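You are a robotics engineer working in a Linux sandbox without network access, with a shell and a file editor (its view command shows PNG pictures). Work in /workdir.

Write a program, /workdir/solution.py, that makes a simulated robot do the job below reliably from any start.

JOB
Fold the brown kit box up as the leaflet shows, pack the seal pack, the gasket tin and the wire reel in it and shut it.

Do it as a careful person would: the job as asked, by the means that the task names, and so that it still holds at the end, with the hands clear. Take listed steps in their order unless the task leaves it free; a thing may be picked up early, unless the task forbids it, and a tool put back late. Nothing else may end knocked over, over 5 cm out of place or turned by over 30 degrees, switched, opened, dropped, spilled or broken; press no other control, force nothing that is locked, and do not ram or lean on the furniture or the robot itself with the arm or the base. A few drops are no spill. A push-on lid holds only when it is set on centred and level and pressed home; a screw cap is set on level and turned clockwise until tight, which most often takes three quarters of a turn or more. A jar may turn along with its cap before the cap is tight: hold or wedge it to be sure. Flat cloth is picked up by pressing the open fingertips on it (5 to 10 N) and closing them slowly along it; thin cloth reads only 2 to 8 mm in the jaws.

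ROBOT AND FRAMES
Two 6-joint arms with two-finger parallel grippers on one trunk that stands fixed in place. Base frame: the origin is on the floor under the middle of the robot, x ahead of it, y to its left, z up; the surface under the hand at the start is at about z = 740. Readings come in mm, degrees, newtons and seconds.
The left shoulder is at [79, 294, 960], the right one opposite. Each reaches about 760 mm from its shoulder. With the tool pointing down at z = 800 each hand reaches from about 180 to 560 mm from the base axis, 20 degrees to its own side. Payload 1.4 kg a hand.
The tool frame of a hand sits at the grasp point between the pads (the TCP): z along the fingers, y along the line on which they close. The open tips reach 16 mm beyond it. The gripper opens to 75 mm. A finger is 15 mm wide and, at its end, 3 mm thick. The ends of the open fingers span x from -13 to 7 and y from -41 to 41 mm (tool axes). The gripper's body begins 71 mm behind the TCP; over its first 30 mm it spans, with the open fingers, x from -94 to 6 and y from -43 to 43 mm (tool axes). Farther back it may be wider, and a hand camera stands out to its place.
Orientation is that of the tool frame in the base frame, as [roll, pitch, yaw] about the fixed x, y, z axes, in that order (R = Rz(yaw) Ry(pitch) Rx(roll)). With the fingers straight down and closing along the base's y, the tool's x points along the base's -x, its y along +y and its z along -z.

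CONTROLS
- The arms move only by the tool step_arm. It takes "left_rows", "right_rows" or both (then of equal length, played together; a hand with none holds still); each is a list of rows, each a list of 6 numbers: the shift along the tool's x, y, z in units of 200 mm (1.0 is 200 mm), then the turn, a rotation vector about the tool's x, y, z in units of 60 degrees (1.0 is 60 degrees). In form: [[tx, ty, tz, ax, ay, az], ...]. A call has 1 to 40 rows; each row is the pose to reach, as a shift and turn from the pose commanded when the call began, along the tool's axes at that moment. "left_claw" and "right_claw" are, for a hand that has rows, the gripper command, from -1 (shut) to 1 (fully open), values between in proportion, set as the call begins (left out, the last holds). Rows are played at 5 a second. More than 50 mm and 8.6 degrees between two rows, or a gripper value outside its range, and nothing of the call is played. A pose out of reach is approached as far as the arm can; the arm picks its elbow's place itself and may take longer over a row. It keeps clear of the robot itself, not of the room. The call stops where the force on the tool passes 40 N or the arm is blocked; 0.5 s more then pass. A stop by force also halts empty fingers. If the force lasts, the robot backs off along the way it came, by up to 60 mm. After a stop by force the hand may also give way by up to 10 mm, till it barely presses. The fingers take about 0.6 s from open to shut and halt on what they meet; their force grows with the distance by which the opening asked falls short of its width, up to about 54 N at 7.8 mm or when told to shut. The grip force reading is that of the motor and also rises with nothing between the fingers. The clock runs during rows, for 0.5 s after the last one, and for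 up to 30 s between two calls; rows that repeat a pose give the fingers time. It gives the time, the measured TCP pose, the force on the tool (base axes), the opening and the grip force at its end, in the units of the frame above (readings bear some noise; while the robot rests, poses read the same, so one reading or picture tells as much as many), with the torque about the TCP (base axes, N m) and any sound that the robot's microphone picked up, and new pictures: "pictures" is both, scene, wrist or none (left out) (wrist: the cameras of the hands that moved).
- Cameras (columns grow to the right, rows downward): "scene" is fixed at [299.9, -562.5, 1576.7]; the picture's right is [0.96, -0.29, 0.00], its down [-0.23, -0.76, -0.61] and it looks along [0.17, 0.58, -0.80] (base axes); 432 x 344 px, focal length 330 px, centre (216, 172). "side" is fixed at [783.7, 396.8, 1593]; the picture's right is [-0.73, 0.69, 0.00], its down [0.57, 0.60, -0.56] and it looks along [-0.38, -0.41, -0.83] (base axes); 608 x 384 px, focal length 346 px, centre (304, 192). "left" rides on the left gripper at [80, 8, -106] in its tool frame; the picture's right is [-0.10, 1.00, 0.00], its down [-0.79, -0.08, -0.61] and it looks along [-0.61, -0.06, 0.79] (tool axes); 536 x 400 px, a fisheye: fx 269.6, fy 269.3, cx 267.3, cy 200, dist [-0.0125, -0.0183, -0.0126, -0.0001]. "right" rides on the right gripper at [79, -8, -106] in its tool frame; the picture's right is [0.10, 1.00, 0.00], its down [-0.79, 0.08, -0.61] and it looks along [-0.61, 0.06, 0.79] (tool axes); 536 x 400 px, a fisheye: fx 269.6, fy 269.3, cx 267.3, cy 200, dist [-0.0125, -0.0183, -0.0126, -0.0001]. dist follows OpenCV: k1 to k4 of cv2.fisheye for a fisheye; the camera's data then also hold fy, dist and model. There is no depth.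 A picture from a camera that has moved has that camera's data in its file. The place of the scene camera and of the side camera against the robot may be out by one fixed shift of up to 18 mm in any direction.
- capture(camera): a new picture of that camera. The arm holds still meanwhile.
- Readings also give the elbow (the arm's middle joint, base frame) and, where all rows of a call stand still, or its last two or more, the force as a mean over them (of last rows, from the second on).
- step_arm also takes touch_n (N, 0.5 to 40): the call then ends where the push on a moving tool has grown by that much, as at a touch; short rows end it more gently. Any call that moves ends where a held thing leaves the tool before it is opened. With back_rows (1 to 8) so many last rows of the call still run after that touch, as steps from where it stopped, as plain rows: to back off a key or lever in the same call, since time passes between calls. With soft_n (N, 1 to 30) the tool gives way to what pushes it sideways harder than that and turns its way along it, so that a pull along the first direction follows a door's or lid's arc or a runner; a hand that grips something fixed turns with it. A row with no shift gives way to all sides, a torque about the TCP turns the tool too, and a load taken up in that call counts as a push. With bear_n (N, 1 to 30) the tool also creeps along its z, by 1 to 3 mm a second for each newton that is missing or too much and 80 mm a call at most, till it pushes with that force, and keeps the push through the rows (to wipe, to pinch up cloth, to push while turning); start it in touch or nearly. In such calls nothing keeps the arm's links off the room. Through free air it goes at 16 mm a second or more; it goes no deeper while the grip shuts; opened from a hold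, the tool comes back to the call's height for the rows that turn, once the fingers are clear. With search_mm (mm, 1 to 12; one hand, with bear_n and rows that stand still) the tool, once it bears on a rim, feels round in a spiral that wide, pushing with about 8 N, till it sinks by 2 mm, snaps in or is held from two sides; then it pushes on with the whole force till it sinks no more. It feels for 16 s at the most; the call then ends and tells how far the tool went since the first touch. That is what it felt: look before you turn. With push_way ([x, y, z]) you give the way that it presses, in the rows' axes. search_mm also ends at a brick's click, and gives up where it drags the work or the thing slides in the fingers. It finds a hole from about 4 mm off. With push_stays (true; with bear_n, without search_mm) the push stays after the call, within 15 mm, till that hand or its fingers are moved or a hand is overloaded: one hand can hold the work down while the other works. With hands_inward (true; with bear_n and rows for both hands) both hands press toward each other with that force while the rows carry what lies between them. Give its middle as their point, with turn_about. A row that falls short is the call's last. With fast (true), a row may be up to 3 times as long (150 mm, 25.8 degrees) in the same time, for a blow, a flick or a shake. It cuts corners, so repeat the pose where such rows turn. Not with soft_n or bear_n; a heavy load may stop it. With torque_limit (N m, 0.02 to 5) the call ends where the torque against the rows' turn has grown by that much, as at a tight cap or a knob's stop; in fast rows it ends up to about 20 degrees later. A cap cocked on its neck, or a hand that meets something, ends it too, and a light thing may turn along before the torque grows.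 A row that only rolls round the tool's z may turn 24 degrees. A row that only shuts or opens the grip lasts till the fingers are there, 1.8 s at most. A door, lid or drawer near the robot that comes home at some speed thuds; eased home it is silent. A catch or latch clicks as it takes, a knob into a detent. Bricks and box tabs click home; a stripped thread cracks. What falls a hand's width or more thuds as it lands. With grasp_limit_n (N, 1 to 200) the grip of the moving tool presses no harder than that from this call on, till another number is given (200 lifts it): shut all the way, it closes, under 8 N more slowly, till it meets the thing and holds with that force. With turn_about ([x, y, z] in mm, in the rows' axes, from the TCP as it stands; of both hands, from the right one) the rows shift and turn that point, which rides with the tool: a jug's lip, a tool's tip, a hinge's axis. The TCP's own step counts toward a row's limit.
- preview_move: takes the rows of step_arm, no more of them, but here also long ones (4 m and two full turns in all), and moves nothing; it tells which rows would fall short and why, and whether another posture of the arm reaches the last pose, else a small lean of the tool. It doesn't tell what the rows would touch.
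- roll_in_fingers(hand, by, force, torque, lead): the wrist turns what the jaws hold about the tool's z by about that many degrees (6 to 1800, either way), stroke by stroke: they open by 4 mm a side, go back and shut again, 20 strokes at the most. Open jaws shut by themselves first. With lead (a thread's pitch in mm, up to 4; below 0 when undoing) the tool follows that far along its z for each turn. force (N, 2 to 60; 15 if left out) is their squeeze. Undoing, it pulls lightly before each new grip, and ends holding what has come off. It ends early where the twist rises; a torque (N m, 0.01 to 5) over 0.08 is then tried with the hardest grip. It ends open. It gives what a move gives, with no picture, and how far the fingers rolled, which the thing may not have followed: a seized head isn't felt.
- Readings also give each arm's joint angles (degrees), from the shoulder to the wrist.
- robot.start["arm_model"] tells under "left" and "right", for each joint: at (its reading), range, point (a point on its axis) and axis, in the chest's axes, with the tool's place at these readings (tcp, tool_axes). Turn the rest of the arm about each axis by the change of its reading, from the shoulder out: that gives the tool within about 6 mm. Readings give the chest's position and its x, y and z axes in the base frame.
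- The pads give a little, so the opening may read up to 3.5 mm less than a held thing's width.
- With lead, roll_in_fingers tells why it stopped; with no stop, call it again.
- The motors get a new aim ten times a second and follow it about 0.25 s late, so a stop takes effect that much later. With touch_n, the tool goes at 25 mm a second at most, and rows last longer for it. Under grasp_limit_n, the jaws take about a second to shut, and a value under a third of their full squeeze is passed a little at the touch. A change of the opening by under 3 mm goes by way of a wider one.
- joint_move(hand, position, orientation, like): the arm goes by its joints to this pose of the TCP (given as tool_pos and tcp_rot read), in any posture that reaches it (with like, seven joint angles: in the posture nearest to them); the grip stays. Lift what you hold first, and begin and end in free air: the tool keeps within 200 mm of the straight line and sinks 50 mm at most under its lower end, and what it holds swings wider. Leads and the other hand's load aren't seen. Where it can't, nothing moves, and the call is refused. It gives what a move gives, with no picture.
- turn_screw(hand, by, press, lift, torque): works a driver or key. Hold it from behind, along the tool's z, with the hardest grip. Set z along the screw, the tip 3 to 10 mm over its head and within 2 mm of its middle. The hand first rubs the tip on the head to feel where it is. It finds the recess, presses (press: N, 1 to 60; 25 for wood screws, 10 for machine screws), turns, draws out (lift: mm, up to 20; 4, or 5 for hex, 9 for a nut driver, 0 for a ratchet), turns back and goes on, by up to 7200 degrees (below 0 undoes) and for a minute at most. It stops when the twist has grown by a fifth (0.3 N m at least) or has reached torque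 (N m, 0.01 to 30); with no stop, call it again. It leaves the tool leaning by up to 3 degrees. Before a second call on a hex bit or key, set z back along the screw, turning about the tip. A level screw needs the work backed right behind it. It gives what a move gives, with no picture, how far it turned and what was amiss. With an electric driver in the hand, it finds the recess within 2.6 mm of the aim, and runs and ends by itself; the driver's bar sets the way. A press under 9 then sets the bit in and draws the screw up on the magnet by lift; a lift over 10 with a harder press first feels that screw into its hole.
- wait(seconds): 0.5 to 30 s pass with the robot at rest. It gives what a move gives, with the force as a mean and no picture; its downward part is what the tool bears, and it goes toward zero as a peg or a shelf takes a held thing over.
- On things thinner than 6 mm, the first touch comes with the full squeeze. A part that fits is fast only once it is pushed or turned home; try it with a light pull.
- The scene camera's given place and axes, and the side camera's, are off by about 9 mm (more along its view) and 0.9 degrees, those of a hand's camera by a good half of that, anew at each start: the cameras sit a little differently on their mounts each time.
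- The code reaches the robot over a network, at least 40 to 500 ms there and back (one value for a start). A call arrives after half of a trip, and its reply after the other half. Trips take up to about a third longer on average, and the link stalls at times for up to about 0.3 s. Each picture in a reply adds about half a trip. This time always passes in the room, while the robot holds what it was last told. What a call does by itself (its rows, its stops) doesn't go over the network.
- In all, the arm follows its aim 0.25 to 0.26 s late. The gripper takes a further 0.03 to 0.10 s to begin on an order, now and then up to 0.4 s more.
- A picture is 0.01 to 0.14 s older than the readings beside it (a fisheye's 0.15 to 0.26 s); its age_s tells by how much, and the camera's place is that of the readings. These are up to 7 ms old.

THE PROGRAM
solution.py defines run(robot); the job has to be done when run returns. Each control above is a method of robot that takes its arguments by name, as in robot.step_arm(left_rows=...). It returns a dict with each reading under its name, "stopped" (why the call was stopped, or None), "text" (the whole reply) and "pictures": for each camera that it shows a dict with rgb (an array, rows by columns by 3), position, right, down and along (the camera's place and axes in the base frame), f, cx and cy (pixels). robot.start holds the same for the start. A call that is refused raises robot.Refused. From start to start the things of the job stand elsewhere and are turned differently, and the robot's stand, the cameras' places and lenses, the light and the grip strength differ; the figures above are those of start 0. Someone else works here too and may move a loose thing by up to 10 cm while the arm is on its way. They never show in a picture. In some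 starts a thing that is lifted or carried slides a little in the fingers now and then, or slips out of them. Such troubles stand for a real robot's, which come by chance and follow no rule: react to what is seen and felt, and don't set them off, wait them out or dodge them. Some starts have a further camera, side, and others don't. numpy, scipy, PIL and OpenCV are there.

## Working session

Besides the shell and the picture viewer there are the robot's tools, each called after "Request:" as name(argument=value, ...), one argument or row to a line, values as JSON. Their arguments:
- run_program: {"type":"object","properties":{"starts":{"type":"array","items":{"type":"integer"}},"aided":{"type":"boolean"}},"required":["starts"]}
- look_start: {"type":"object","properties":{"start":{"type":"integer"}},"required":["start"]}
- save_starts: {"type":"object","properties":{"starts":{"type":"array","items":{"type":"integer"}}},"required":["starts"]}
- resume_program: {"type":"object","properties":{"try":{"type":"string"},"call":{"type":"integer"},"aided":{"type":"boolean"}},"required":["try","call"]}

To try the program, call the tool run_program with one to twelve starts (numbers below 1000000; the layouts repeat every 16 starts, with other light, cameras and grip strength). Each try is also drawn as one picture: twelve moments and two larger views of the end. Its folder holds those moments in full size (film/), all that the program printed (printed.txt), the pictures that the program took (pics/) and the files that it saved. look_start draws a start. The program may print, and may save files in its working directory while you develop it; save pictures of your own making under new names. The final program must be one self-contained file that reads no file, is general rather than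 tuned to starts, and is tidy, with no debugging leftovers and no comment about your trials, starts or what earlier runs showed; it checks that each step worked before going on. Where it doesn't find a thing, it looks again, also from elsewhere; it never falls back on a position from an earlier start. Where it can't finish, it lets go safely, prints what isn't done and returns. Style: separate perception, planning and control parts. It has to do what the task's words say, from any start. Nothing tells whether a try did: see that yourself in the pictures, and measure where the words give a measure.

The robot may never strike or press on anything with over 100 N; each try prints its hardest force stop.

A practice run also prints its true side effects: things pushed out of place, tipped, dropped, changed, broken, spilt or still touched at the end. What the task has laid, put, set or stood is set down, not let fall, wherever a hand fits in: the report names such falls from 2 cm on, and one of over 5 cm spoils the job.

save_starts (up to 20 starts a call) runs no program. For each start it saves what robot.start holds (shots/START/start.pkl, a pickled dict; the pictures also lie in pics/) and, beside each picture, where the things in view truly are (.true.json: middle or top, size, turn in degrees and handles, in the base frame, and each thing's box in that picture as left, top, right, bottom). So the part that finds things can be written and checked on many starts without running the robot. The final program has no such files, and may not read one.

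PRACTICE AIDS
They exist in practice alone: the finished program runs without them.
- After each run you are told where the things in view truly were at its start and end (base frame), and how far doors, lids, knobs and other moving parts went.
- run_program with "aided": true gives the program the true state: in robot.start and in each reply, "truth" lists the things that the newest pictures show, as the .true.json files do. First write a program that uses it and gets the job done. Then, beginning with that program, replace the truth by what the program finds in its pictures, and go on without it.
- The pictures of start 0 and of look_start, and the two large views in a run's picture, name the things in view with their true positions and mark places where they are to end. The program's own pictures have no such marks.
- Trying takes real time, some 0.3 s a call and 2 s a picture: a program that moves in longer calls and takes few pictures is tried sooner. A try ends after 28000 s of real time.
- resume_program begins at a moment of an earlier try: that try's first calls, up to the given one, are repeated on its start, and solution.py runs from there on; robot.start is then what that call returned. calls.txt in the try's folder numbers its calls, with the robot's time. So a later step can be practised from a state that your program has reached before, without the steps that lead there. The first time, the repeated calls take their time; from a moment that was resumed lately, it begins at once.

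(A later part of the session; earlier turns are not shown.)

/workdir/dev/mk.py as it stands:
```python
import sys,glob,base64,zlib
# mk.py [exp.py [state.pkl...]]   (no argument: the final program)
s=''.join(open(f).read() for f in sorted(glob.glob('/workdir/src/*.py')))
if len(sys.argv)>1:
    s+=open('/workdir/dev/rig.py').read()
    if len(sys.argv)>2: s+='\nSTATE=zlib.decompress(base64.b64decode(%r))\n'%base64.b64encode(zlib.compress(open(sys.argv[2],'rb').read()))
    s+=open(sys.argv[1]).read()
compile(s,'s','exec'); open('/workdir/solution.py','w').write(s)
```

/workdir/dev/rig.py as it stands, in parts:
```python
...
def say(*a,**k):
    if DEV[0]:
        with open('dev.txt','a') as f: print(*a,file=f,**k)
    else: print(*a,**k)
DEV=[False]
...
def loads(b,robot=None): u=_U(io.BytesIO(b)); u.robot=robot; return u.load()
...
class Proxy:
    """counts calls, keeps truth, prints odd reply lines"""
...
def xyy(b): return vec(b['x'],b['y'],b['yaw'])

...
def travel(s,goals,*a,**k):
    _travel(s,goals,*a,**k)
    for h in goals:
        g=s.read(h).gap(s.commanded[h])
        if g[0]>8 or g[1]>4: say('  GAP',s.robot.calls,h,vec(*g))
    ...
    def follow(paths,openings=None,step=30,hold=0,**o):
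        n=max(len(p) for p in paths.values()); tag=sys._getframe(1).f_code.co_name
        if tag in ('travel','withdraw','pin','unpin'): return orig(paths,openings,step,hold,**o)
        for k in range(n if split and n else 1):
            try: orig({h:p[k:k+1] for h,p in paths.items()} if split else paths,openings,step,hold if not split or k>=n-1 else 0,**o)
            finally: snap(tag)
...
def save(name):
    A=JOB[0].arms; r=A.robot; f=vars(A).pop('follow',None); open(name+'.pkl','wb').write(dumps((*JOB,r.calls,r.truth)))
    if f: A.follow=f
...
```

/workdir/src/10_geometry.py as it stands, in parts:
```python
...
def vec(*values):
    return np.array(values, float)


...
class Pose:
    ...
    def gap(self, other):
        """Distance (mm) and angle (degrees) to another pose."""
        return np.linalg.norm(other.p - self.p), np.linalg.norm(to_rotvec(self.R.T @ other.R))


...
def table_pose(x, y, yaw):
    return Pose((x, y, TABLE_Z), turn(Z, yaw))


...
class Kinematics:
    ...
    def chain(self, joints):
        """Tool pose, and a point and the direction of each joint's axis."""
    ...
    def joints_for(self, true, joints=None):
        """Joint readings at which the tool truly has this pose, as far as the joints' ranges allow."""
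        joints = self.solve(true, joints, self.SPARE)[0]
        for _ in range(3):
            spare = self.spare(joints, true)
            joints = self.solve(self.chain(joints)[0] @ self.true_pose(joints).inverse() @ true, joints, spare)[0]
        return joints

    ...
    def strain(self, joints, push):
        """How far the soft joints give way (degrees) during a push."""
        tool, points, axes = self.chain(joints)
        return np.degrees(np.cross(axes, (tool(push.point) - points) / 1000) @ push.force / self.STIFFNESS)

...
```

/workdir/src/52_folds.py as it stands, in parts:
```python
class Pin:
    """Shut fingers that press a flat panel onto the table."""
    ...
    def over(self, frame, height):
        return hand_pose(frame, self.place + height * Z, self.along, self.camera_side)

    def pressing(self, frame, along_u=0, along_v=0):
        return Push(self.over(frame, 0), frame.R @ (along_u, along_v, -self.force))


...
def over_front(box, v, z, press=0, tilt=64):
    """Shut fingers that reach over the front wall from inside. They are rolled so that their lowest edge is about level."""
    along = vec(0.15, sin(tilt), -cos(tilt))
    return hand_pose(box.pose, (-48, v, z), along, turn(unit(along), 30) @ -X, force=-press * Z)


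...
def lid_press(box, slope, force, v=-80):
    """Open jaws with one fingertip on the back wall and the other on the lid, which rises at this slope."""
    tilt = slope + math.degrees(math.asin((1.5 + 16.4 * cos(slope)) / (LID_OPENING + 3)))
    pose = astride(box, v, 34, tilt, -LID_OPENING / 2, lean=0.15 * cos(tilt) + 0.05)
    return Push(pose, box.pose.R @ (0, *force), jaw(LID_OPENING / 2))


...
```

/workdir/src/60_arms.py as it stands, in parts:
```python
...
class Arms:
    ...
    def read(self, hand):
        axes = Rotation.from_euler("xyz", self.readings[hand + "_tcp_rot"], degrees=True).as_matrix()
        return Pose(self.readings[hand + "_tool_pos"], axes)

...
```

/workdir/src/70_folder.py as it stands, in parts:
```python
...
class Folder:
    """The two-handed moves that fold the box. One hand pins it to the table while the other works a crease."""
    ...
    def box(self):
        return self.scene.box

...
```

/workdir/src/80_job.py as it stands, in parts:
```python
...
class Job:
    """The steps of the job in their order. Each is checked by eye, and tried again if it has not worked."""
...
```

```bash
cd /workdir; sed -n '/class Kinematics/,$p' src/10_geometry.py
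```

```text
class Kinematics:
    """One arm as its motors see it, and a calibrated map to where the tool truly is."""

    # prior spread of: joint zeros, sag per N m, foot of the arm, camera mount
    SPREAD = np.array([2.5] * 6 + [0.05, 0.08, 0.08, 0.6, 0.6, 0.2] + [6] * 3 + [0.6] * 3 + [5] * 3 + [0.5] * 3)

    STIFFNESS = vec(80, 80, 80, 10, 10, 10)  # N m per radian
    SPARE, LEAST_ELBOW = vec(2, 2, 26, 2, 2, 2), 20  # degrees

    def __init__(self, start, hand):
        model = start["arm_model"][hand]
        used = [i for i, axis in enumerate(model["axis"]) if np.linalg.norm(axis) > 0.5]
        chest = Pose(start["chest position"], np.array(start["chest axes"]).T)
        self.used = used
        self.home = np.array(model["at"])[used]
        self.limits = np.array(model["range"])[used]
        self.points = chest(np.array(model["point"])[used])
        self.axes = [unit(chest.R @ model["axis"][i]) for i in used]
        axes = Rotation.from_matrix(chest.R @ np.array(model["tool_axes"]).T).as_matrix()
        self.tool = Pose(chest(model["tcp"]), axes)
        self.errors = np.zeros(len(self.SPREAD))
        self.mount = Pose()
        self.tool_in_camera = Pose()

    def chain(self, joints):
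        """Tool pose, and a point and the direction of each joint's axis."""
        R, t, points, axes = np.eye(3), np.zeros(3), [], []
        for point, axis, angle in zip(self.points, self.axes, joints - self.home):
            p, a = R @ point + t, R @ axis
            step = turn(a, angle)
            R, t = step @ R, step @ (t - p) + p
            points.append(p)
            axes.append(a)
        return Pose(t, R) @ self.tool, np.array(points), np.array(axes)

    def solve(self, pose, joints=None, spare=0):
        """Joint angles for a pose, and by how much they miss it. At a limit the tool leans about its fingertips."""
        joints = np.array(self.home if joints is None else joints, float)
        low, high = self.limits[:, 0] + spare, self.limits[:, 1] - spare
        weights, damping = np.ones(6), 5.5 * np.eye(6)
        for _ in range(40):
            tool, points, axes = self.chain(joints)
            tip = tool(TIP)
            miss = np.r_[pose(TIP) - tip, 3.5 * to_rotvec(pose.R @ tool.R.T)]
            jacobian = np.vstack([np.cross(axes, tip - points).T, 200 * axes.T])
            step = np.degrees(np.linalg.solve(jacobian.T @ jacobian + damping ** 2, jacobian.T @ miss))
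            if (((joints > high - 0.1) & (step > 0)) | ((joints < low + 0.1) & (step < 0))).any():
                weights[3:] = 0.1
            if weights[3] < 1:
                step = np.degrees(lsq_linear(np.vstack([jacobian * weights[:, None], damping]), np.r_[miss * weights, np.zeros(6)],
                                             np.radians([low - joints, high - joints]), "bvls").x)
            joints = np.clip(joints + step * min(1, 20 / (np.abs(step).max() + 1e-9)), low, high)
            if np.abs(step).max() < 0.02:
                break
        return joints, np.linalg.norm(miss)

    def posture(self, joints):
        """Joint angles together with the rough gravity torque on each joint."""
        tool, points, axes = self.chain(joints)
        masses = [(tool((-44, 0, -110)), 10, 6), (points[3], 12, 3), (points[2], 16, 2)]
        torques = np.zeros(6)
        for centre, weight, carried_by in masses:
            arms = centre - points[:carried_by]
            torques[:carried_by] += weight * (arms[:, 0] * axes[:carried_by, 1] - arms[:, 1] * axes[:carried_by, 0]) / 1000
        return joints, torques

    def camera_pose(self, posture, errors=None):
        errors = self.errors if errors is None else errors
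        joints, torques = posture
        tool = self.chain(joints + errors[:6] + errors[6:12] * torques)[0]
        centre = Pose((400, 0, 800))
        foot = centre @ small_pose(errors[12:18]) @ centre.inverse()
        return foot @ tool @ Pose(errors[18:21]) @ self.mount @ Pose(R=from_rotvec(errors[21:24]))

    def true_pose(self, joints):
        return self.camera_pose(self.posture(joints)) @ self.tool_in_camera

    def joints_for(self, true, joints=None):
        """Joint readings at which the tool truly has this pose, as far as the joints' ranges allow."""
        joints = self.solve(true, joints, self.SPARE)[0]
        for _ in range(3):
            spare = self.spare(joints, true)
            joints = self.solve(self.chain(joints)[0] @ self.true_pose(joints).inverse() @ true, joints, spare)[0]
        return joints

    def spare(self, joints, push):
        """How far the readings keep from the ends of their ranges, so that the elbow is bent and the wrist can push.

        The arm truly stands tilted about its tool, which may stretch the elbow and bend the wrist more than is read.
        """
        tool, points, axes = self.chain(joints)
        tilt = to_rotvec(self.true_pose(joints).R @ tool.R.T) * (1, 1, 0)
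        jacobian = np.vstack([np.cross(axes, tool.p - points).T, 200 * axes.T])
        more = np.linalg.solve(jacobian.T @ jacobian + 30 * np.eye(6), jacobian[3:].T @ (200 * tilt))
        squares = 2 * joints[2] * more[2]
        elbow = math.sqrt(max(joints[2] ** 2 + squares, self.LEAST_ELBOW ** 2))
        spare = self.SPARE.copy()
        spare[2] = max(spare[2], math.sqrt(self.LEAST_ELBOW ** 2 + max(0, -squares)) - self.limits[2, 0])
        spare[3] += max(0, self.strain(joints, push)[3], more[3] + (joints[2] + more[2] - elbow) / 2 - 1)
        return spare

    def strain(self, joints, push):
        """How far the soft joints give way (degrees) during a push."""
        tool, points, axes = self.chain(joints)
        return np.degrees(np.cross(axes, (tool(push.point) - points) / 1000) @ push.force / self.STIFFNESS)

    def force_for(self, joints, shift):
        """The force that it takes to move the tips by this much against the soft joints."""
        tool, points, axes = self.chain(joints)
        levers = np.cross(axes, tool(TIP) - points)
        return np.linalg.solve(levers.T @ (levers / self.STIFFNESS[:, None]), shift) * 1000

    def pushing(self, joints, push):
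        """The command under which the tool stays at these joints during a push."""
        return self.chain(np.clip(joints + self.strain(joints, push), *(self.limits + (0.5, -0.5)).T))[0]
```

```bash
cd /workdir; ls runs/070_start24/film runs/070_start24 | head -60; sed -n 92,126p runs/070_start24/calls.txt | tr '\n' ';'; for r in runs/070_start* runs/068_start* runs/064_start* runs/061_start*; do echo "$r $(sed -n '/== 3/,/== 4/p' $r/dev.txt | grep -E '^\[' | tail -2| grep -oE 'at [-0-9.,]+|(nS|fS)=[0-9]+/[0-9]+' | tr '\n' ' ')"; done; cat > /tmp/t7.py <<'E'
exec(open('/workdir/dev/lib.py').read())
import sys
for run in sys.argv[1:]:
    job=loads(open(f'/workdir/runs/{run}/state_3.pkl','rb').read())[0]; print(run,job.scene.table.edge,job.scene.table.foot,xyy(job.scene.box))
E
python3 /tmp/t7.py 070_start24 068_start24 070_start28 070_start18
```

```text
runs/070_start24:
at_126.pkl
at_53.pkl
at_62.pkl
at_91.pkl
calls.txt
dev.txt
film
film.png
ins.pkl
log.pkl
pics
printed.txt
solution.py
state_0.pkl
state_1.pkl
state_2.pkl
state_3.pkl

runs/070_start24/film:
00_0s.png
01_32s.png
02_65s.png
03_89s.png
04_111s.png
05_132s.png
06_173s.png
07_215s.png
08_257s.png
09_304s.png
10_377s.png
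11_441s.png
92 226.3 s step_arm;93 229.7 s step_arm;94 232.9 s step_arm;95 233.9 s step_arm;96 236.0 s step_arm;97 238.1 s step_arm;98 241.1 s step_arm;99 244.3 s step_arm;100 248.1 s step_arm;101 251.8 s step_arm;102 256.6 s wait;103 258.1 s step_arm;104 261.6 s step_arm;105 263.1 s step_arm;106 267.9 s step_arm;107 271.3 s step_arm;108 275.4 s step_arm;109 280.1 s wait;110 281.7 s step_arm;111 284.7 s step_arm;112 286.3 s step_arm;113 289.2 s step_arm;114 292.2 s step_arm;115 295.5 s step_arm;116 298.2 s wait;117 299.6 s step_arm;118 300.8 s step_arm;119 303.6 s step_arm;120 309.7 s step_arm;121 311.4 s step_arm;122 311.7 s capture;123 312.1 s capture;124 322.2 s step_arm;125 322.5 s capture;126 322.9 s capture;runs/070_start17 at 458,5,2.2 at 451,26,1.8 nS=22/23 fS=21/20 
runs/070_start18 at 419,4,-3.3 at 422,18,-4.5 nS=21/22 fS=24/20 
runs/070_start22 at 424,8,3.1 at 423,26,1.9 nS=22/22 fS=21/21 
runs/070_start23 at 429,5,2.1 at 430,23,0.2 nS=24/24 fS=23/21 
runs/070_start24 at 350,30,5.2 nS=17/16 fS=11/10 at 350,16,5.2 
runs/070_start25 at 417,5,-2.7 nS=1/0 fS=1/0 at 417,21,-4.0 nS=24/23 fS=21/21 
runs/070_start28 at 419,14,1.5 at 417,31,0.4 nS=23/23 fS=23/21 
runs/070_start29 at 417,10,-1.2 at 413,27,-1.8 nS=21/21 fS=23/21 
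runs/070_start32 at 480,18,-2.4 at 480,38,-3.3 nS=21/22 fS=21/20 
runs/070_start35 at 425,4,-0.1 at 423,23,-1.1 nS=23/24 fS=23/21 
runs/070_start37 at 458,6,-0.6 at 457,22,-1.7 nS=20/21 fS=20/20 
runs/070_start42 at 462,14,2.1 at 458,33,1.0 nS=23/23 fS=20/20 
runs/068_start16 at 453,16,-2.3 at 453,35,-3.0 nS=22/23 fS=21/20 
runs/068_start18 at 411,2,-2.9 nS=0/0 fS=0/0 at 414,16,-4.6 nS=22/23 fS=24/21 
runs/068_start19 at 428,-4,-1.8 at 428,15,-2.2 nS=23/23 fS=23/22 
runs/068_start21 at 459,6,-0.9 at 457,21,-1.8 nS=22/22 fS=21/21 
runs/068_start24 at 422,0,0.7 at 418,16,-0.7 nS=23/24 fS=21/20 
runs/068_start26 at 463,10,1.8 at 459,32,1.9 nS=21/21 fS=21/20 
runs/068_start27 at 389,7,2.0 at 387,23,0.6 nS=21/21 fS=22/20 
runs/068_start28 at 416,10,0.9 at 400,32,-0.9 nS=25/24 fS=17/15 
runs/068_start4 at 421,13,-0.2 at 425,30,-2.2 nS=22/23 fS=20/19 
runs/064_start1 at 455,4,0.6 at 449,24,0.9 nS=20/21 fS=20/20 
runs/064_start13 at 418,14,-2.5 at 414,32,-3.2 nS=21/23 fS=22/21 
runs/064_start14 at 429,8,1.1 at 433,25,-0.6 nS=24/24 fS=17/17 
runs/064_start15 at 377,15,-2.5 at 372,29,-3.1 nS=19/20 fS=24/21 
runs/064_start4 at 419,14,0.3 at 425,29,-1.9 nS=22/24 fS=20/20 
runs/064_start6 at 425,11,3.1 at 420,28,2.2 nS=22/23 fS=23/21 
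runs/064_start7 at 429,6,2.5 at 431,22,0.5 nS=24/24 fS=22/21 
runs/064_start9 at 425,6,-2.3 at 426,22,-3.5 nS=22/23 fS=22/21 
runs/061_start1 at 456,6,1.3 at 450,28,1.4 nS=21/21 fS=20/20 
runs/061_start10 at 458,10,1.8 at 456,29,1.3 nS=19/20 fS=20/20 
runs/061_start15 at 376,15,-3.1 at 371,29,-3.3 nS=19/20 fS=24/21 
runs/061_start4 at 420,13,0.1 at 428,31,-2.4 nS=24/25 fS=22/19 
runs/061_start6 at 423,10,3.7 at 422,23,2.6 nS=23/24 fS=20/19 
runs/061_start7 at 428,6,2.6 at 430,23,0.8 nS=23/23 fS=22/21 
runs/061_start8 at 425,3,1.6 at 425,21,-0.1 nS=24/24 fS=20/21 
runs/061_start9 at 427,8,-2.0 at 428,24,-3.6 nS=22/23 fS=22/21 
070_start24 (np.float64(285.5), np.float64(0.020000000000000184)) (np.float64(650.4), np.float64(-0.03999999999999987)) [422.6   0.8   0.6]
068_start24 (np.float64(283.5), np.float64(0.020000000000000184)) (np.float64(648.5), np.float64(-0.04999999999999988)) [422.9  -0.2   0.7]
070_start28 (np.float64(233.25), np.float64(-0.009999999999999842)) (np.float64(637.8000000000001), np.float64(-0.01999999999999985)) [419.3  13.3   1.4]
070_start18 (np.float64(194.25000000000003), np.float64(0.030000000000000193)) (np.float64(588.6), np.float64(0.06000000000000022)) [418.9   2.7  -3.4]
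```

```bash
cd /workdir; python3 - <<'E'
from PIL import Image
fs=['runs/070_start24/film/07_215s.png','runs/070_start24/film/08_257s.png','runs/070_start24/film/09_304s.png','runs/070_start24/film/10_377s.png']
ims=[Image.open(f).convert('RGB') for f in fs]; print(ims[0].size)
W,H=ims[0].size
M=Image.new('RGB',(1300,1000))
for k,im in enumerate(ims): M.paste(im.crop((int(W*.15),int(H*.12),int(W*.8),int(H*.75))).resize((650,500),Image.BICUBIC),(k%2*650,k//2*500))
M.save('v/a.png')
E
sed -n 1,30p runs/070_start24/dev.txt | cut -c1-200
```

```text
(640, 400)
layout 1 variant 2
== 0 find the blank and the items call 0 real 0
calib [6] misfit 0.65
[11] n1 seal pack [420. 149.] true [423. 163. 750.]
[13] n1 gasket tin [557. 108.] true [561. 121. 749.]
[15] n1 wire reel [ 406. -496.] true [ 429. -482.  749.]
== 1 make room call 15 real 137
[28] n1 seal pack [360. 331.] true [357. 341. 750.]
[41] n1 gasket tin [579. 270.] true [578. 285. 749.]
== 2 lay the blank ready call 41 real 212
[53] t137 n4 q0.90 at 419,-12,2.1 err -8.6,-15.8,-1.9 
[62] t156 n2 q0.90 at 425,0,0.7 err -7.4,-15.7,-1.3 
calib [6, 10] misfit 0.74
== 3 crease the sides call 77 real 330
[91] t217 n2 q0.90 at 422,1,0.7 err -9.7,-14.6,-1.3 BW=0/-0 LID=11/12 FL=1/1
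  pinch right w2.8 F8
[126] t322 n4 q0.86 at 350,30,5.2 err -8.2,-12.7,-1.8 LID=7/7 FL=17/18 nS=17/16 fS=11/10
  pinch right w2.7 F10
  # 142 ["left hand out of reach, approached as far as the arm can: row 12 (row 12: the arm would meet the robot's body;"]
  MISHAP ('out of reach',) ['play:1523', 'follow:1451', 'pin:1679', 'crease_sides:1766']
  # 144 ['heard: thud']
  # 145 ["left hand out of reach, approached as far as the arm can: row 1 (row 1: the arm would meet the robot's body; s"]
  MISHAP ('out of reach',) ['play:1523', 'follow:1451', 'withdraw:1493', 'let_go:1498']
  anchor left [3.1 0.9] [2.4 0.6] False
[160] t440 n8 q-0.06 at 350,16,5.2 err 128.8,1.4,-151.8 LID=11/nan FL=17/nan nS=22/nan fS=22/nan
box in (guess, before)]
             ~~~^^^^^^^^^^^^^^^^^^^^^^^^^^^^^^^^^^^^^^^^^^^^^^^^
  File "solution.py", line 2255, in fit_init
    def fit_init(s,*a,**k): _fit(s,*a,**k); FITS.append(s)
                            ~~~~^^^^^^^^^^
```

View /workdir/v/a.png

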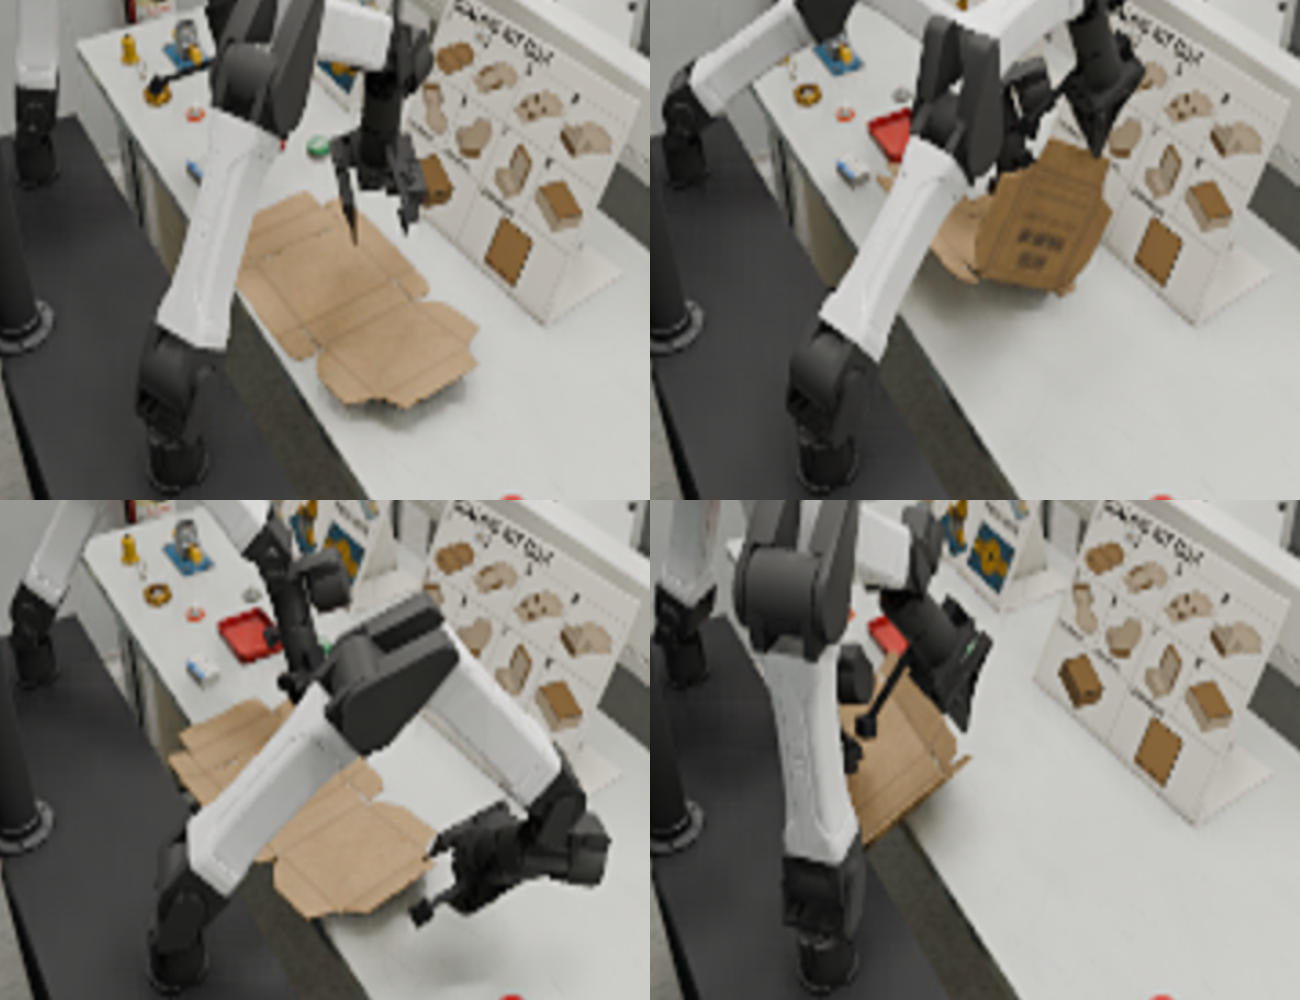

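```bash
cd /workdir; cat src/40_plan.py | sed -n 1,75p; cat > /tmp/t8.py <<'E'
exec(open('/workdir/dev/lib.py').read())
def lag(run,h,f,st=7):
    job=loads(open(f'/workdir/runs/{run}/state_{st}.pkl','rb').read())[0]; box=job.scene.box; k=job.arms.kinematics[h]
    P=f(box); q=k.joints_for(P); s=k.strain(q,P); a,b=k.chain(q)[0],k.chain(q+s)[0]
    print(run,'x%.0f'%box['x'],'gap',vec(*a.gap(b)),'joints',s)
for r in '42 37 17 32 28 22'.split(): lag('070_start'+r,'right',lambda b:over_front(b,88,57,15))
for r in '32 42'.split():
    lag('070_start'+r,'right',lambda b:Folder.RIGHT_PIN.pressing(b.pose))
    lag('070_start'+r,'right',lambda b:Pin("right", 20, -22, (0.1, 0.72, -1), force=20).pressing(b.pose))
    lag('070_start'+r,'left',lambda b:Pin("left",110, 15, (0.1, -0.55, -1), Y).pressing(b.pose))
    lag('070_start'+r,'right',lambda b:lid_press(b, 14, (2.5, -15)))
    lag('070_start'+r,'right',lambda b:lid_press(b, 14, (2.5, -21)))
E
python3 /tmp/t8.py; grep -l "arm was blocked" runs/*/dev.txt runs/*/printed.txt 2>/dev/null
```

```text
# ---------------------------------------------------------------- planning: free paths

def hand_spheres(opening):
    """Spheres (x, y, z, radius) in the tool frame that cover a hand."""
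    spheres = [(x, y, -86, 19) for x in (-79, -44, -9) for y in (-28, 0, 28)]
    spheres += [(-44, 0, z, 31) for z in (-118, -145, -175)]
    spheres += [(x, 0, -122, 9) for x in (0, 20, 40, 60)] + [(83, 0, -117, 20)]
    for sign in (-1, 1):
        spheres += [(x, sign * (opening / 2 + 12), -64, 13) for x in (-84, -64, -44, -24, -4)]
        for height, radius in ((3, 3), (10, 4), (20, 5), (32, 6), (46, 8), (60, 9)):
            for x in np.linspace(6 - radius, min(6 - radius, radius - 0.87 * height), 1 + height // 15):
                spheres.append((x, sign * (opening / 2 + 0.8 * radius), 16 - height, radius))
    return np.array(spheres, float)


def distance_to_block(points, low, high):
    outside = np.maximum(np.maximum(low - points, points - high), 0)
    return np.sqrt((outside * outside).sum(-1))


class Router:
    """Finds joint paths on which the arms keep clear of each other, their stand, the table and what is on it."""

    STAND = (vec(-100, -415, 830), vec(202, 415, 896))
    MARGIN = 14

    def __init__(self, kinematics):
        self.kinematics = kinematics
        self.blocks = []

    def avoid(self, box, table, places):
        """Keeps the arms off the box, the leaflet and the items at these places."""
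        self.blocks = [(box.panels[name].inverse(), panel.outline.min(0) - CARD / 2 * Z, panel.outline.max(0) + CARD / 2 * Z)
                       for name, panel in PANELS.items()]
        for item, place in places.items():
            half = vec(item.length, item.width, 0) / 2
            self.blocks.append((place.inverse(), -half, half + item.height * Z))
        if table is not None:
            leaflet = table_pose(table.foot[0], 0, -math.degrees(math.atan(table.foot[1]))) @ Pose(R=turn(Y, 29))
            self.blocks.append((leaflet.inverse(), vec(0, -450, 0), vec(200, 300, 310)))

    def rest(self, hand):
        """Joints that hold a hand up on its own side."""
        y = 250 if hand == "left" else -250
        return self.kinematics[hand].solve(Pose((370, y, 930), tool_axes((0.25, 0, -1), -X)))[0]

    def body(self, hand, joints, spheres):
        kinematics = self.kinematics[hand]
        read, points, axes = kinematics.chain(joints)
        true = kinematics.true_pose(joints)
        points = points + true.p - read.p
        wrist = true((-44, 0, -166))
        motor = axes[4] * np.sign(axes[4] @ (points[4] - wrist))
        arm = [wrist + motor * 45, wrist + motor * 68] + [points[3] + (points[2] - points[3]) * k / 7 for k in range(8)]
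        return np.vstack([true(spheres[:, :3]), arm]), np.r_[spheres[:, 3], 35, 35, 44, [37] * 7]

    def room(self, body, floor=TABLE_Z + CARD):
        """Clearance of an arm from the floor under it, the stand and the things to avoid."""
        centres, radii = body
        gaps = [centres[:, 2] - floor, distance_to_block(centres, *self.STAND)]
        gaps += [distance_to_block(frame(centres), low, high) for frame, low, high in self.blocks]
        return (np.min(gaps, 0) - radii).min()

    @staticmethod
    def apart(a, b):
        return (np.linalg.norm(a[0][:, None] - b[0], axis=-1) - a[1][:, None] - b[1]).min()

    def raised(self, hand, joints, height):
        """Joints with the tool this much higher, leaning outwards where the wrist needs it."""
        kinematics = self.kinematics[hand]
        tool, _, axes = kinematics.chain(joints)
        for lean in (0, 10, 20, 30):
            higher, miss = kinematics.solve(Pose(tool.p + height * Z, turn(axes[3], -lean) @ tool.R), joints)
070_start42 x452 gap [118.5  21.1] joints [ 0.   5.5  3.1 12.8  7.8 -3.3]
070_start37 x454 gap [116.9  21.2] joints [ 0.   5.4  3.1 13.3  7.2 -3.3]
070_start17 x447 gap [114.3  21. ] joints [ 0.   5.4  3.1 13.1  7.3 -3.3]
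070_start32 x473 gap [129.1  22.5] joints [ 0.   5.8  3.4 14.   6.9 -3.2]
070_start28 x416 gap [115.   21.4] joints [ 0.   5.2  3.  13.7  7.  -3.3]
070_start22 x418 gap [110.1  20.5] joints [ 0.   5.1  2.9 12.6  7.9 -3.2]
070_start32 x473 gap [110.3  17.5] joints [ 0.   6.9  3.8  4.9  8.5 -2.2]
070_start32 x473 gap [126.2  20. ] joints [ 0.   7.3  3.9  5.9 11.9 -3.2]
070_start32 x473 gap [121.8  18.6] joints [0.  7.4 4.  6.4 4.2 0.7]
070_start32 x473 gap [86.6 14.7] joints [ 0.7  5.2  3.   5.   7.1 -1.8]
070_start32 x473 gap [123.8  21.7] joints [ 0.7  7.4  4.3  7.7 10.6 -2.7]
070_start42 x452 gap [99.3 15.7] joints [ 0.   6.6  3.6  3.6  7.9 -2. ]
070_start42 x452 gap [115.3  18.3] joints [ 0.   7.   3.7  4.3 11.6 -3. ]
070_start42 x452 gap [118.3  18.4] joints [0.  7.1 4.  6.7 3.1 0.7]
070_start42 x452 gap [78.1 13.3] joints [ 0.7  5.   2.8  3.9  6.9 -1.7]
070_start42 x452 gap [111.8  19.7] joints [ 0.7  7.   4.   6.  10.4 -2.6]
runs/060_start0/dev.txt
runs/060_start11/dev.txt
runs/060_start2/dev.txt
runs/060_start5/dev.txt
runs/061_start6/dev.txt
runs/064_start4/dev.txt
runs/066_start4/dev.txt
runs/070_start37/dev.txt
runs/070_start42/dev.txt
runs/010_start12/printed.txt
runs/011_start12/printed.txt
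runs/020_start12/printed.txt
runs/044_start12/printed.txt
```

```bash
cd /workdir; for r in 060_start0 060_start11 060_start2 060_start5 061_start6 064_start4 066_start4; do echo "-- $r"; grep -A1 "arm was blocked" runs/$r/dev.txt | grep MISHAP | cut -c1-60,100-220; done; sed -n '/== 7/,/== 8/p' runs/070_start29/dev.txt | sed -e 's/ d \[[^]]*\] z. / /' -e 's/^  //' -e 's/nFE90 fFE90 nS88 fS88//' | cut -c1-150 | sed -n '32,200p' | awk 'NR<18 || !/press_tabs|squeeze/'
```

```text
-- 060_start0
  MISHAP ('stopped in row 7 (left hand): the arm was blockednded pose is now the measured one',) ['play:1482', 'follow:1410', 'follow:2228', 'lock_front:1800']
-- 060_start11
  MISHAP ('stopped in row 5 (left hand): the arm was blockednded pose is now the measured one',) ['play:1482', 'follow:1410', 'follow:2228', 'lock_front:1800']
-- 060_start2
  MISHAP ('stopped in row 5 (left hand): the arm was blockednded pose is now the measured one',) ['play:1482', 'follow:1410', 'lock_front:1800', 'g:2245']
-- 060_start5
  MISHAP ('stopped in row 6 (left hand): the arm was blockednded pose is now the measured one',) ['play:1482', 'follow:1410', 'lock_front:1800', 'g:2245']
  MISHAP ('stopped in row 6 (left hand): the arm was blockednded pose is now the measured one',) ['play:1482', 'follow:1410', 'lock_front:1800', 'g:2245']
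-- 061_start6
  MISHAP ('stopped in row 4 (right hand): the arm was blockeed one',) ['play:1499', 'follow:1427', 'follow:2256', 'stand_back_wall:1881']
-- 064_start4
  MISHAP ('stopped in row 4 (right hand): the arm was blockeed one',) ['play:1504', 'follow:1432', 'fold_wing:1850', 'attempt:2021']
  MISHAP ('stopped in row 6 (right hand): the arm was blockeed one',) ['play:1504', 'follow:1432', 'withdraw:1474', 'pinned:1675']
-- 066_start4
  MISHAP ('stopped in row 9 (right hand): the arm was blockeed one',) ['play:1504', 'go:2292', 'run:2298', '<module>:74']
T29 [304] squeeze FW90 WT59 IW120  L [29. 82.  9.] w9 F[-0. -0. -3.] R [-18. -33.   1.] w0 F[ 0. -1. 20.]
T30 [307] press_tabs FW90 WT60 IW120  L [30. 82.  9.] w9 F[-0.  0. -1.] R [-48.  87.  63.] w0 F[-0. -1.  1.]
T31 [309] press_tabs FW90 WT60 IW119  L [29. 82.  8.] w9 F[ 1. -1.  2.] R [-49.  87.  60.] w0 F[-1. -2. 10.]
T32 [311] press_tabs FW90 WT60 IW119  L [29. 82.  6.] w9 F[1. 1. 6.] R [-50.  86.  57.] w0 F[ 0. -1. 12.]
T33 [313] press_tabs FW90 WT61 IW118  L [29. 83.  5.] w9 F[ 1. -1.  9.] R [-50.  86.  56.] w0 F[-1. -2. 15.]
T34 [315] press_tabs FW90 WT62 IW118  L [30. 82.  9.] w9 F[-0.  1. -0.] R [-48.  87.  64.] w0 F[-1.  0.  0.]
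T35 [317] press_tabs FW90 WT59 IW114  L [30. 82. 11.] w14 F[-1.  0. -1.] R [-48.  87.  64.] w0 F[-0.  0. -1.]
T36 [319] press_tabs FW90 WT60 IW114  L [30. 82. 11.] w14 F[-0.  0. -1.] R [-47.  87.  60.] w0 F[ 0. -2.  8.]
T37 [321] squeeze FW90 WT62 IW118  L [30. 83. 11.] w9 F[ 2. -1.  0.] R [-47.  86.  60.] w0 F[ 0. -1.  8.]
T38 [323] press_tabs FW90 WT62 IW117  L [30. 83.  9.] w9 F[2. 0. 7.] R [-49.  87.  57.] w0 F[-1. -2. 14.]
T39 [325] press_tabs FW90 WT62 IW117  L [29. 84.  7.] w9 F[ 1. -1. 12.] R [-49.  86.  56.] w0 F[-2. -2. 16.]
T40 [327] press_tabs FW90 WT62 IW117  L [30. 82. 11.] w9 F[-0.  1. -1.] R [-47.  87.  63.] w0 F[ 0. -0. -0.]
T41 [329] press_tabs FW90 WT60 IW114  L [30. 82. 11.] w14 F[-3.  1. -0.] R [-47.  87.  63.] w0 F[-1.  1.  2.]
T42 [331] press_tabs FW90 WT60 IW113  L [30. 82. 12.] w14 F[ 0.  0. -1.] R [-47.  87.  60.] w0 F[-2. -3.  9.]
T43 [333] squeeze FW90 WT62 IW118  L [31. 84. 12.] w9 F[ 1.  1. -0.] R [-47.  87.  60.] w0 F[-2. -2.  9.]
T44 [335] press_tabs FW90 WT62 IW118  L [30. 84.  9.] w9 F[-0.  1.  7.] R [-48.  86.  57.] w0 F[-1.  0. 12.]
T45 [337] press_tabs FW90 WT62 IW118  L [30. 85.  8.] w9 F[ 1. -1. 13.] R [-48.  86.  56.] w0 F[ 0. -1. 15.]
T47 [341] lock_front FW57 WT38 IW71 nFE86 fFE86 nS81 fS81 L [32. 80. 16.] w70 F[-0.  1. -0.] R [-49.  11.  69.] w0 F[1. 0. 0.]
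T48 [343] lock_front FW53 WT38 IW71 nFE86 fFE86 nS81 fS81 L [33. 80. 76.] w70 F[ 0.  0. -0.] R [-49.  11.  69.] w0 F[ 1. -1. -1.]
[351] t804 n4 q0.75 at 411,35,-2.2 err -17.2,2.5,-0.2 FW=53/53 WT=-2/38 IW=110/71 nS=80/81 nFE=59/86 fS=81/81 fFE=86/86
T49 [354] lock_front FW75 WT36 IW67 nFE90 fFE86 nS81 fS81 L [31. 67. 58.] w75 F[ 1.  2. -0.] R [-17. -31.   1.] w0 F[ 0. -0. 20.]
T50 [356] lock_front FW87 WT42 IW87 nFE89 fFE89 nS85 fS85 L [27. 62. 18.] w46 F[-1. -1.  2.] R [-17. -31.   1.] w0 F[ 1.  1. 20.]
# 395 ['heard: click, click']
T71 [399] lock_front FW90 WT79 IW100 nFE90 fFE90 nS89 fS89 L [29. 79. 14.] w70 F[ 0.  0. -1.] R [-49.  11.  72.] w0 F[ 1.  0. -0.]
T72 [401] lock_front FW90 WT79 IW100 nFE90 fFE90 nS89 fS89 L [30. 78. 76.] w70 F[-0.  0. -1.] R [-49.  11.  72.] w0 F[-0. -0. -1.]
[406] t899 n2 q0.81 at 412,37,-3.2 err -17.1,2.7,-0.2 FW=88/90 WT=74/79 IW=101/100 nS=88/89 nFE=84/90 fS=89/89 fFE=84/90
== 8 raise the back wall call 406 real 1383
```

```bash
cd /workdir; cat > dev/e.py <<'E'
def run(robot):
    DEV[0]=True; r=Proxy(robot); job=Job(r); A=job.arms; F=table_pose(410,60,0)
    A.travel({'left':None})
    for lean,hold,step,inc in ((0.2,3,10,3),(0.7,3,10,3),(1.2,3,10,3),(1.2,0,10,3),(1.2,3,4,3),(1.2,3,25,6),(0.7,3,10,9)):
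        pin=Pin('right',0,0,(0.1,lean,-1))
        A.travel({'right':pin.over(F,35)},{'right':0})
        A.follow({'right':[pin.over(F,0)]},step=10)
        out=[]
        for f in range(9,37,inc):
            pin.force=f
            try: A.follow({'right':[pin.pressing(F)]},step=step,hold=hold)
            except Mishap as e: out.append((f,str(e)[:60])); break
            out.append((f,round(A.readings['right_contact_force'][2]),[round(x) for x in A.read('right').gap(A.commanded['right'])]))
        say(lean,hold,step,out)
        try: A.follow({'right':[pin.over(F,0),pin.over(F,30)]},step=20)
        except Mishap: pass
    print('ok')
E
python3 dev/mk.py dev/e.py
```

```text
(no output)
```

Request:
run_program(
  starts=[12],
  aided=true,
)

```text
start 12: the program ran to its end; ended at 134 s after 73 calls; force stops 0; side effects: none; picture: runs/071_start12/film.png
truly, at the start (base frame, mm): brown kit box middle [424.0, 27.0, 741.0], turned -175.0 degrees; seal pack middle [353.0, 302.0, 750.0], turned 137.0 degrees; brown kit box inside top [425.0, 25.0, 743.0], turned -175.0 degrees; gasket tin middle [560.0, 323.0, 749.0], turned 17.0 degrees; wire reel middle [328.0, -395.0, 749.0], turned -145.0 degrees; brown kit box right back ear middle [322.0, -88.0, 741.0], turned to 0.0 degrees (shut 90.0, open 0.0); brown kit box right side middle [314.0, 18.0, 741.0], turned to 0.0 degrees (shut 90.0, open 0.0); diaphragm middle [370.0, 575.0, 751.0], turned -90.0 degrees; brown kit box right lid wing middle [341.0, -191.0, 741.0], turned to 0.0 degrees (shut 90.0, open 0.0); scrap tray middle [430.0, 435.0, 752.0], turned -90.0 degrees; brown kit box back wall middle [433.0, -79.0, 741.0], turned to -0.0 degrees (shut 90.0, open 0.0);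 ring nut middle [325.0, 670.0, 748.0], turned -90.0 degrees; brown kit box right front ear middle [305.0, 125.0, 741.0], turned to -0.0 degrees (shut 90.0, open 0.0); brown kit box lid middle [441.0, -180.0, 741.0], turned to 0.0 degrees (shut 90.0, open 0.0); brown kit box front wall middle [416.0, 133.0, 741.0], turned to -0.0 degrees (shut 90.0, open 0.0); torn diaphragm middle [500.0, 575.0, 751.0], turned -90.0 degrees
truly, at the end (base frame, mm): brown kit box middle [422.0, 26.0, 741.0], turned -175.0 degrees; seal pack middle [353.0, 302.0, 750.0], turned 137.0 degrees; brown kit box inside top [422.0, 24.0, 743.0], turned -175.0 degrees; gasket tin middle [560.0, 323.0, 749.0], turned 17.0 degrees; wire reel middle [328.0, -395.0, 749.0], turned -145.0 degrees; brown kit box front wall middle [412.0, 132.0, 742.0], turned to 0.0 degrees (shut 90.0, open 0.0); brown kit box right side middle [311.0, 16.0, 742.0], turned to 0.0 degrees (shut 90.0, open 0.0); brown kit box back wall middle [431.0, -80.0, 742.0], turned to 0.0 degrees (shut 90.0, open 0.0); brown kit box wall top middle [410.0, 160.0, 742.0], turned to -0.0 degrees (shut 90.0, open 0.0); brown kit box left side middle [532.0, 36.0, 742.0], turned to 0.0 degrees (shut 90.0, open 0.0); brown kit box right front ear middle [301.0, 123.0, 742.0], turned to 0.0 degrees (shut 90.0, open 0.0); brown kit box inner wall middle [407.0, 187.0, 742.0], turned to -0.0 degrees (shut 90.0, open 0.0); brown kit box right back ear middle [320.0, -89.0, 742.0], turned to 0.0 degrees (shut 90.0, open 0.0); brown kit box left front ear middle [522.0, 143.0, 742.0], turned to 0.0 degrees (shut 90.0, open 0.0); brown kit box left back ear middle [541.0, -69.0, 742.0], turned to 0.0 degrees (shut 90.0, open 0.0);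 brown kit box lid middle [440.0, -180.0, 742.0], turned to -0.0 degrees (shut 90.0, open 0.0)
truly, parts that move: brown kit box right back ear turns from 90 (shut) to 0 (open) degrees: 0 at the start, 0 to 0 on the way, 0 at the end; brown kit box right side turns from 90 (shut) to 0 (open) degrees: 0 at the start, 0 to 0 on the way, 0 at the end; brown kit box right lid wing turns from 90 (shut) to 0 (open) degrees: 0 at the start, 0 to 0 on the way, 0 at the end; brown kit box back wall turns from 90 (shut) to 0 (open) degrees: -0 at the start, -0 to -0 on the way, 0 at the end; brown kit box right front ear turns from 90 (shut) to 0 (open) degrees: -0 at the start, -0 to -0 on the way, 0 at the end; brown kit box lid turns from 90 (shut) to 0 (open) degrees: 0 at the start, 0 to 0 on the way, -0 at the end; brown kit box front wall turns from 90 (shut) to 0 (open) degrees: -0 at the start, -0 to -0 on the way, 0 at the end; brown kit box inner wall turns from 90 (shut) to 0 (open) degrees: 0 at the start, 0 to 0 on the way, -0 at the end
ok
```

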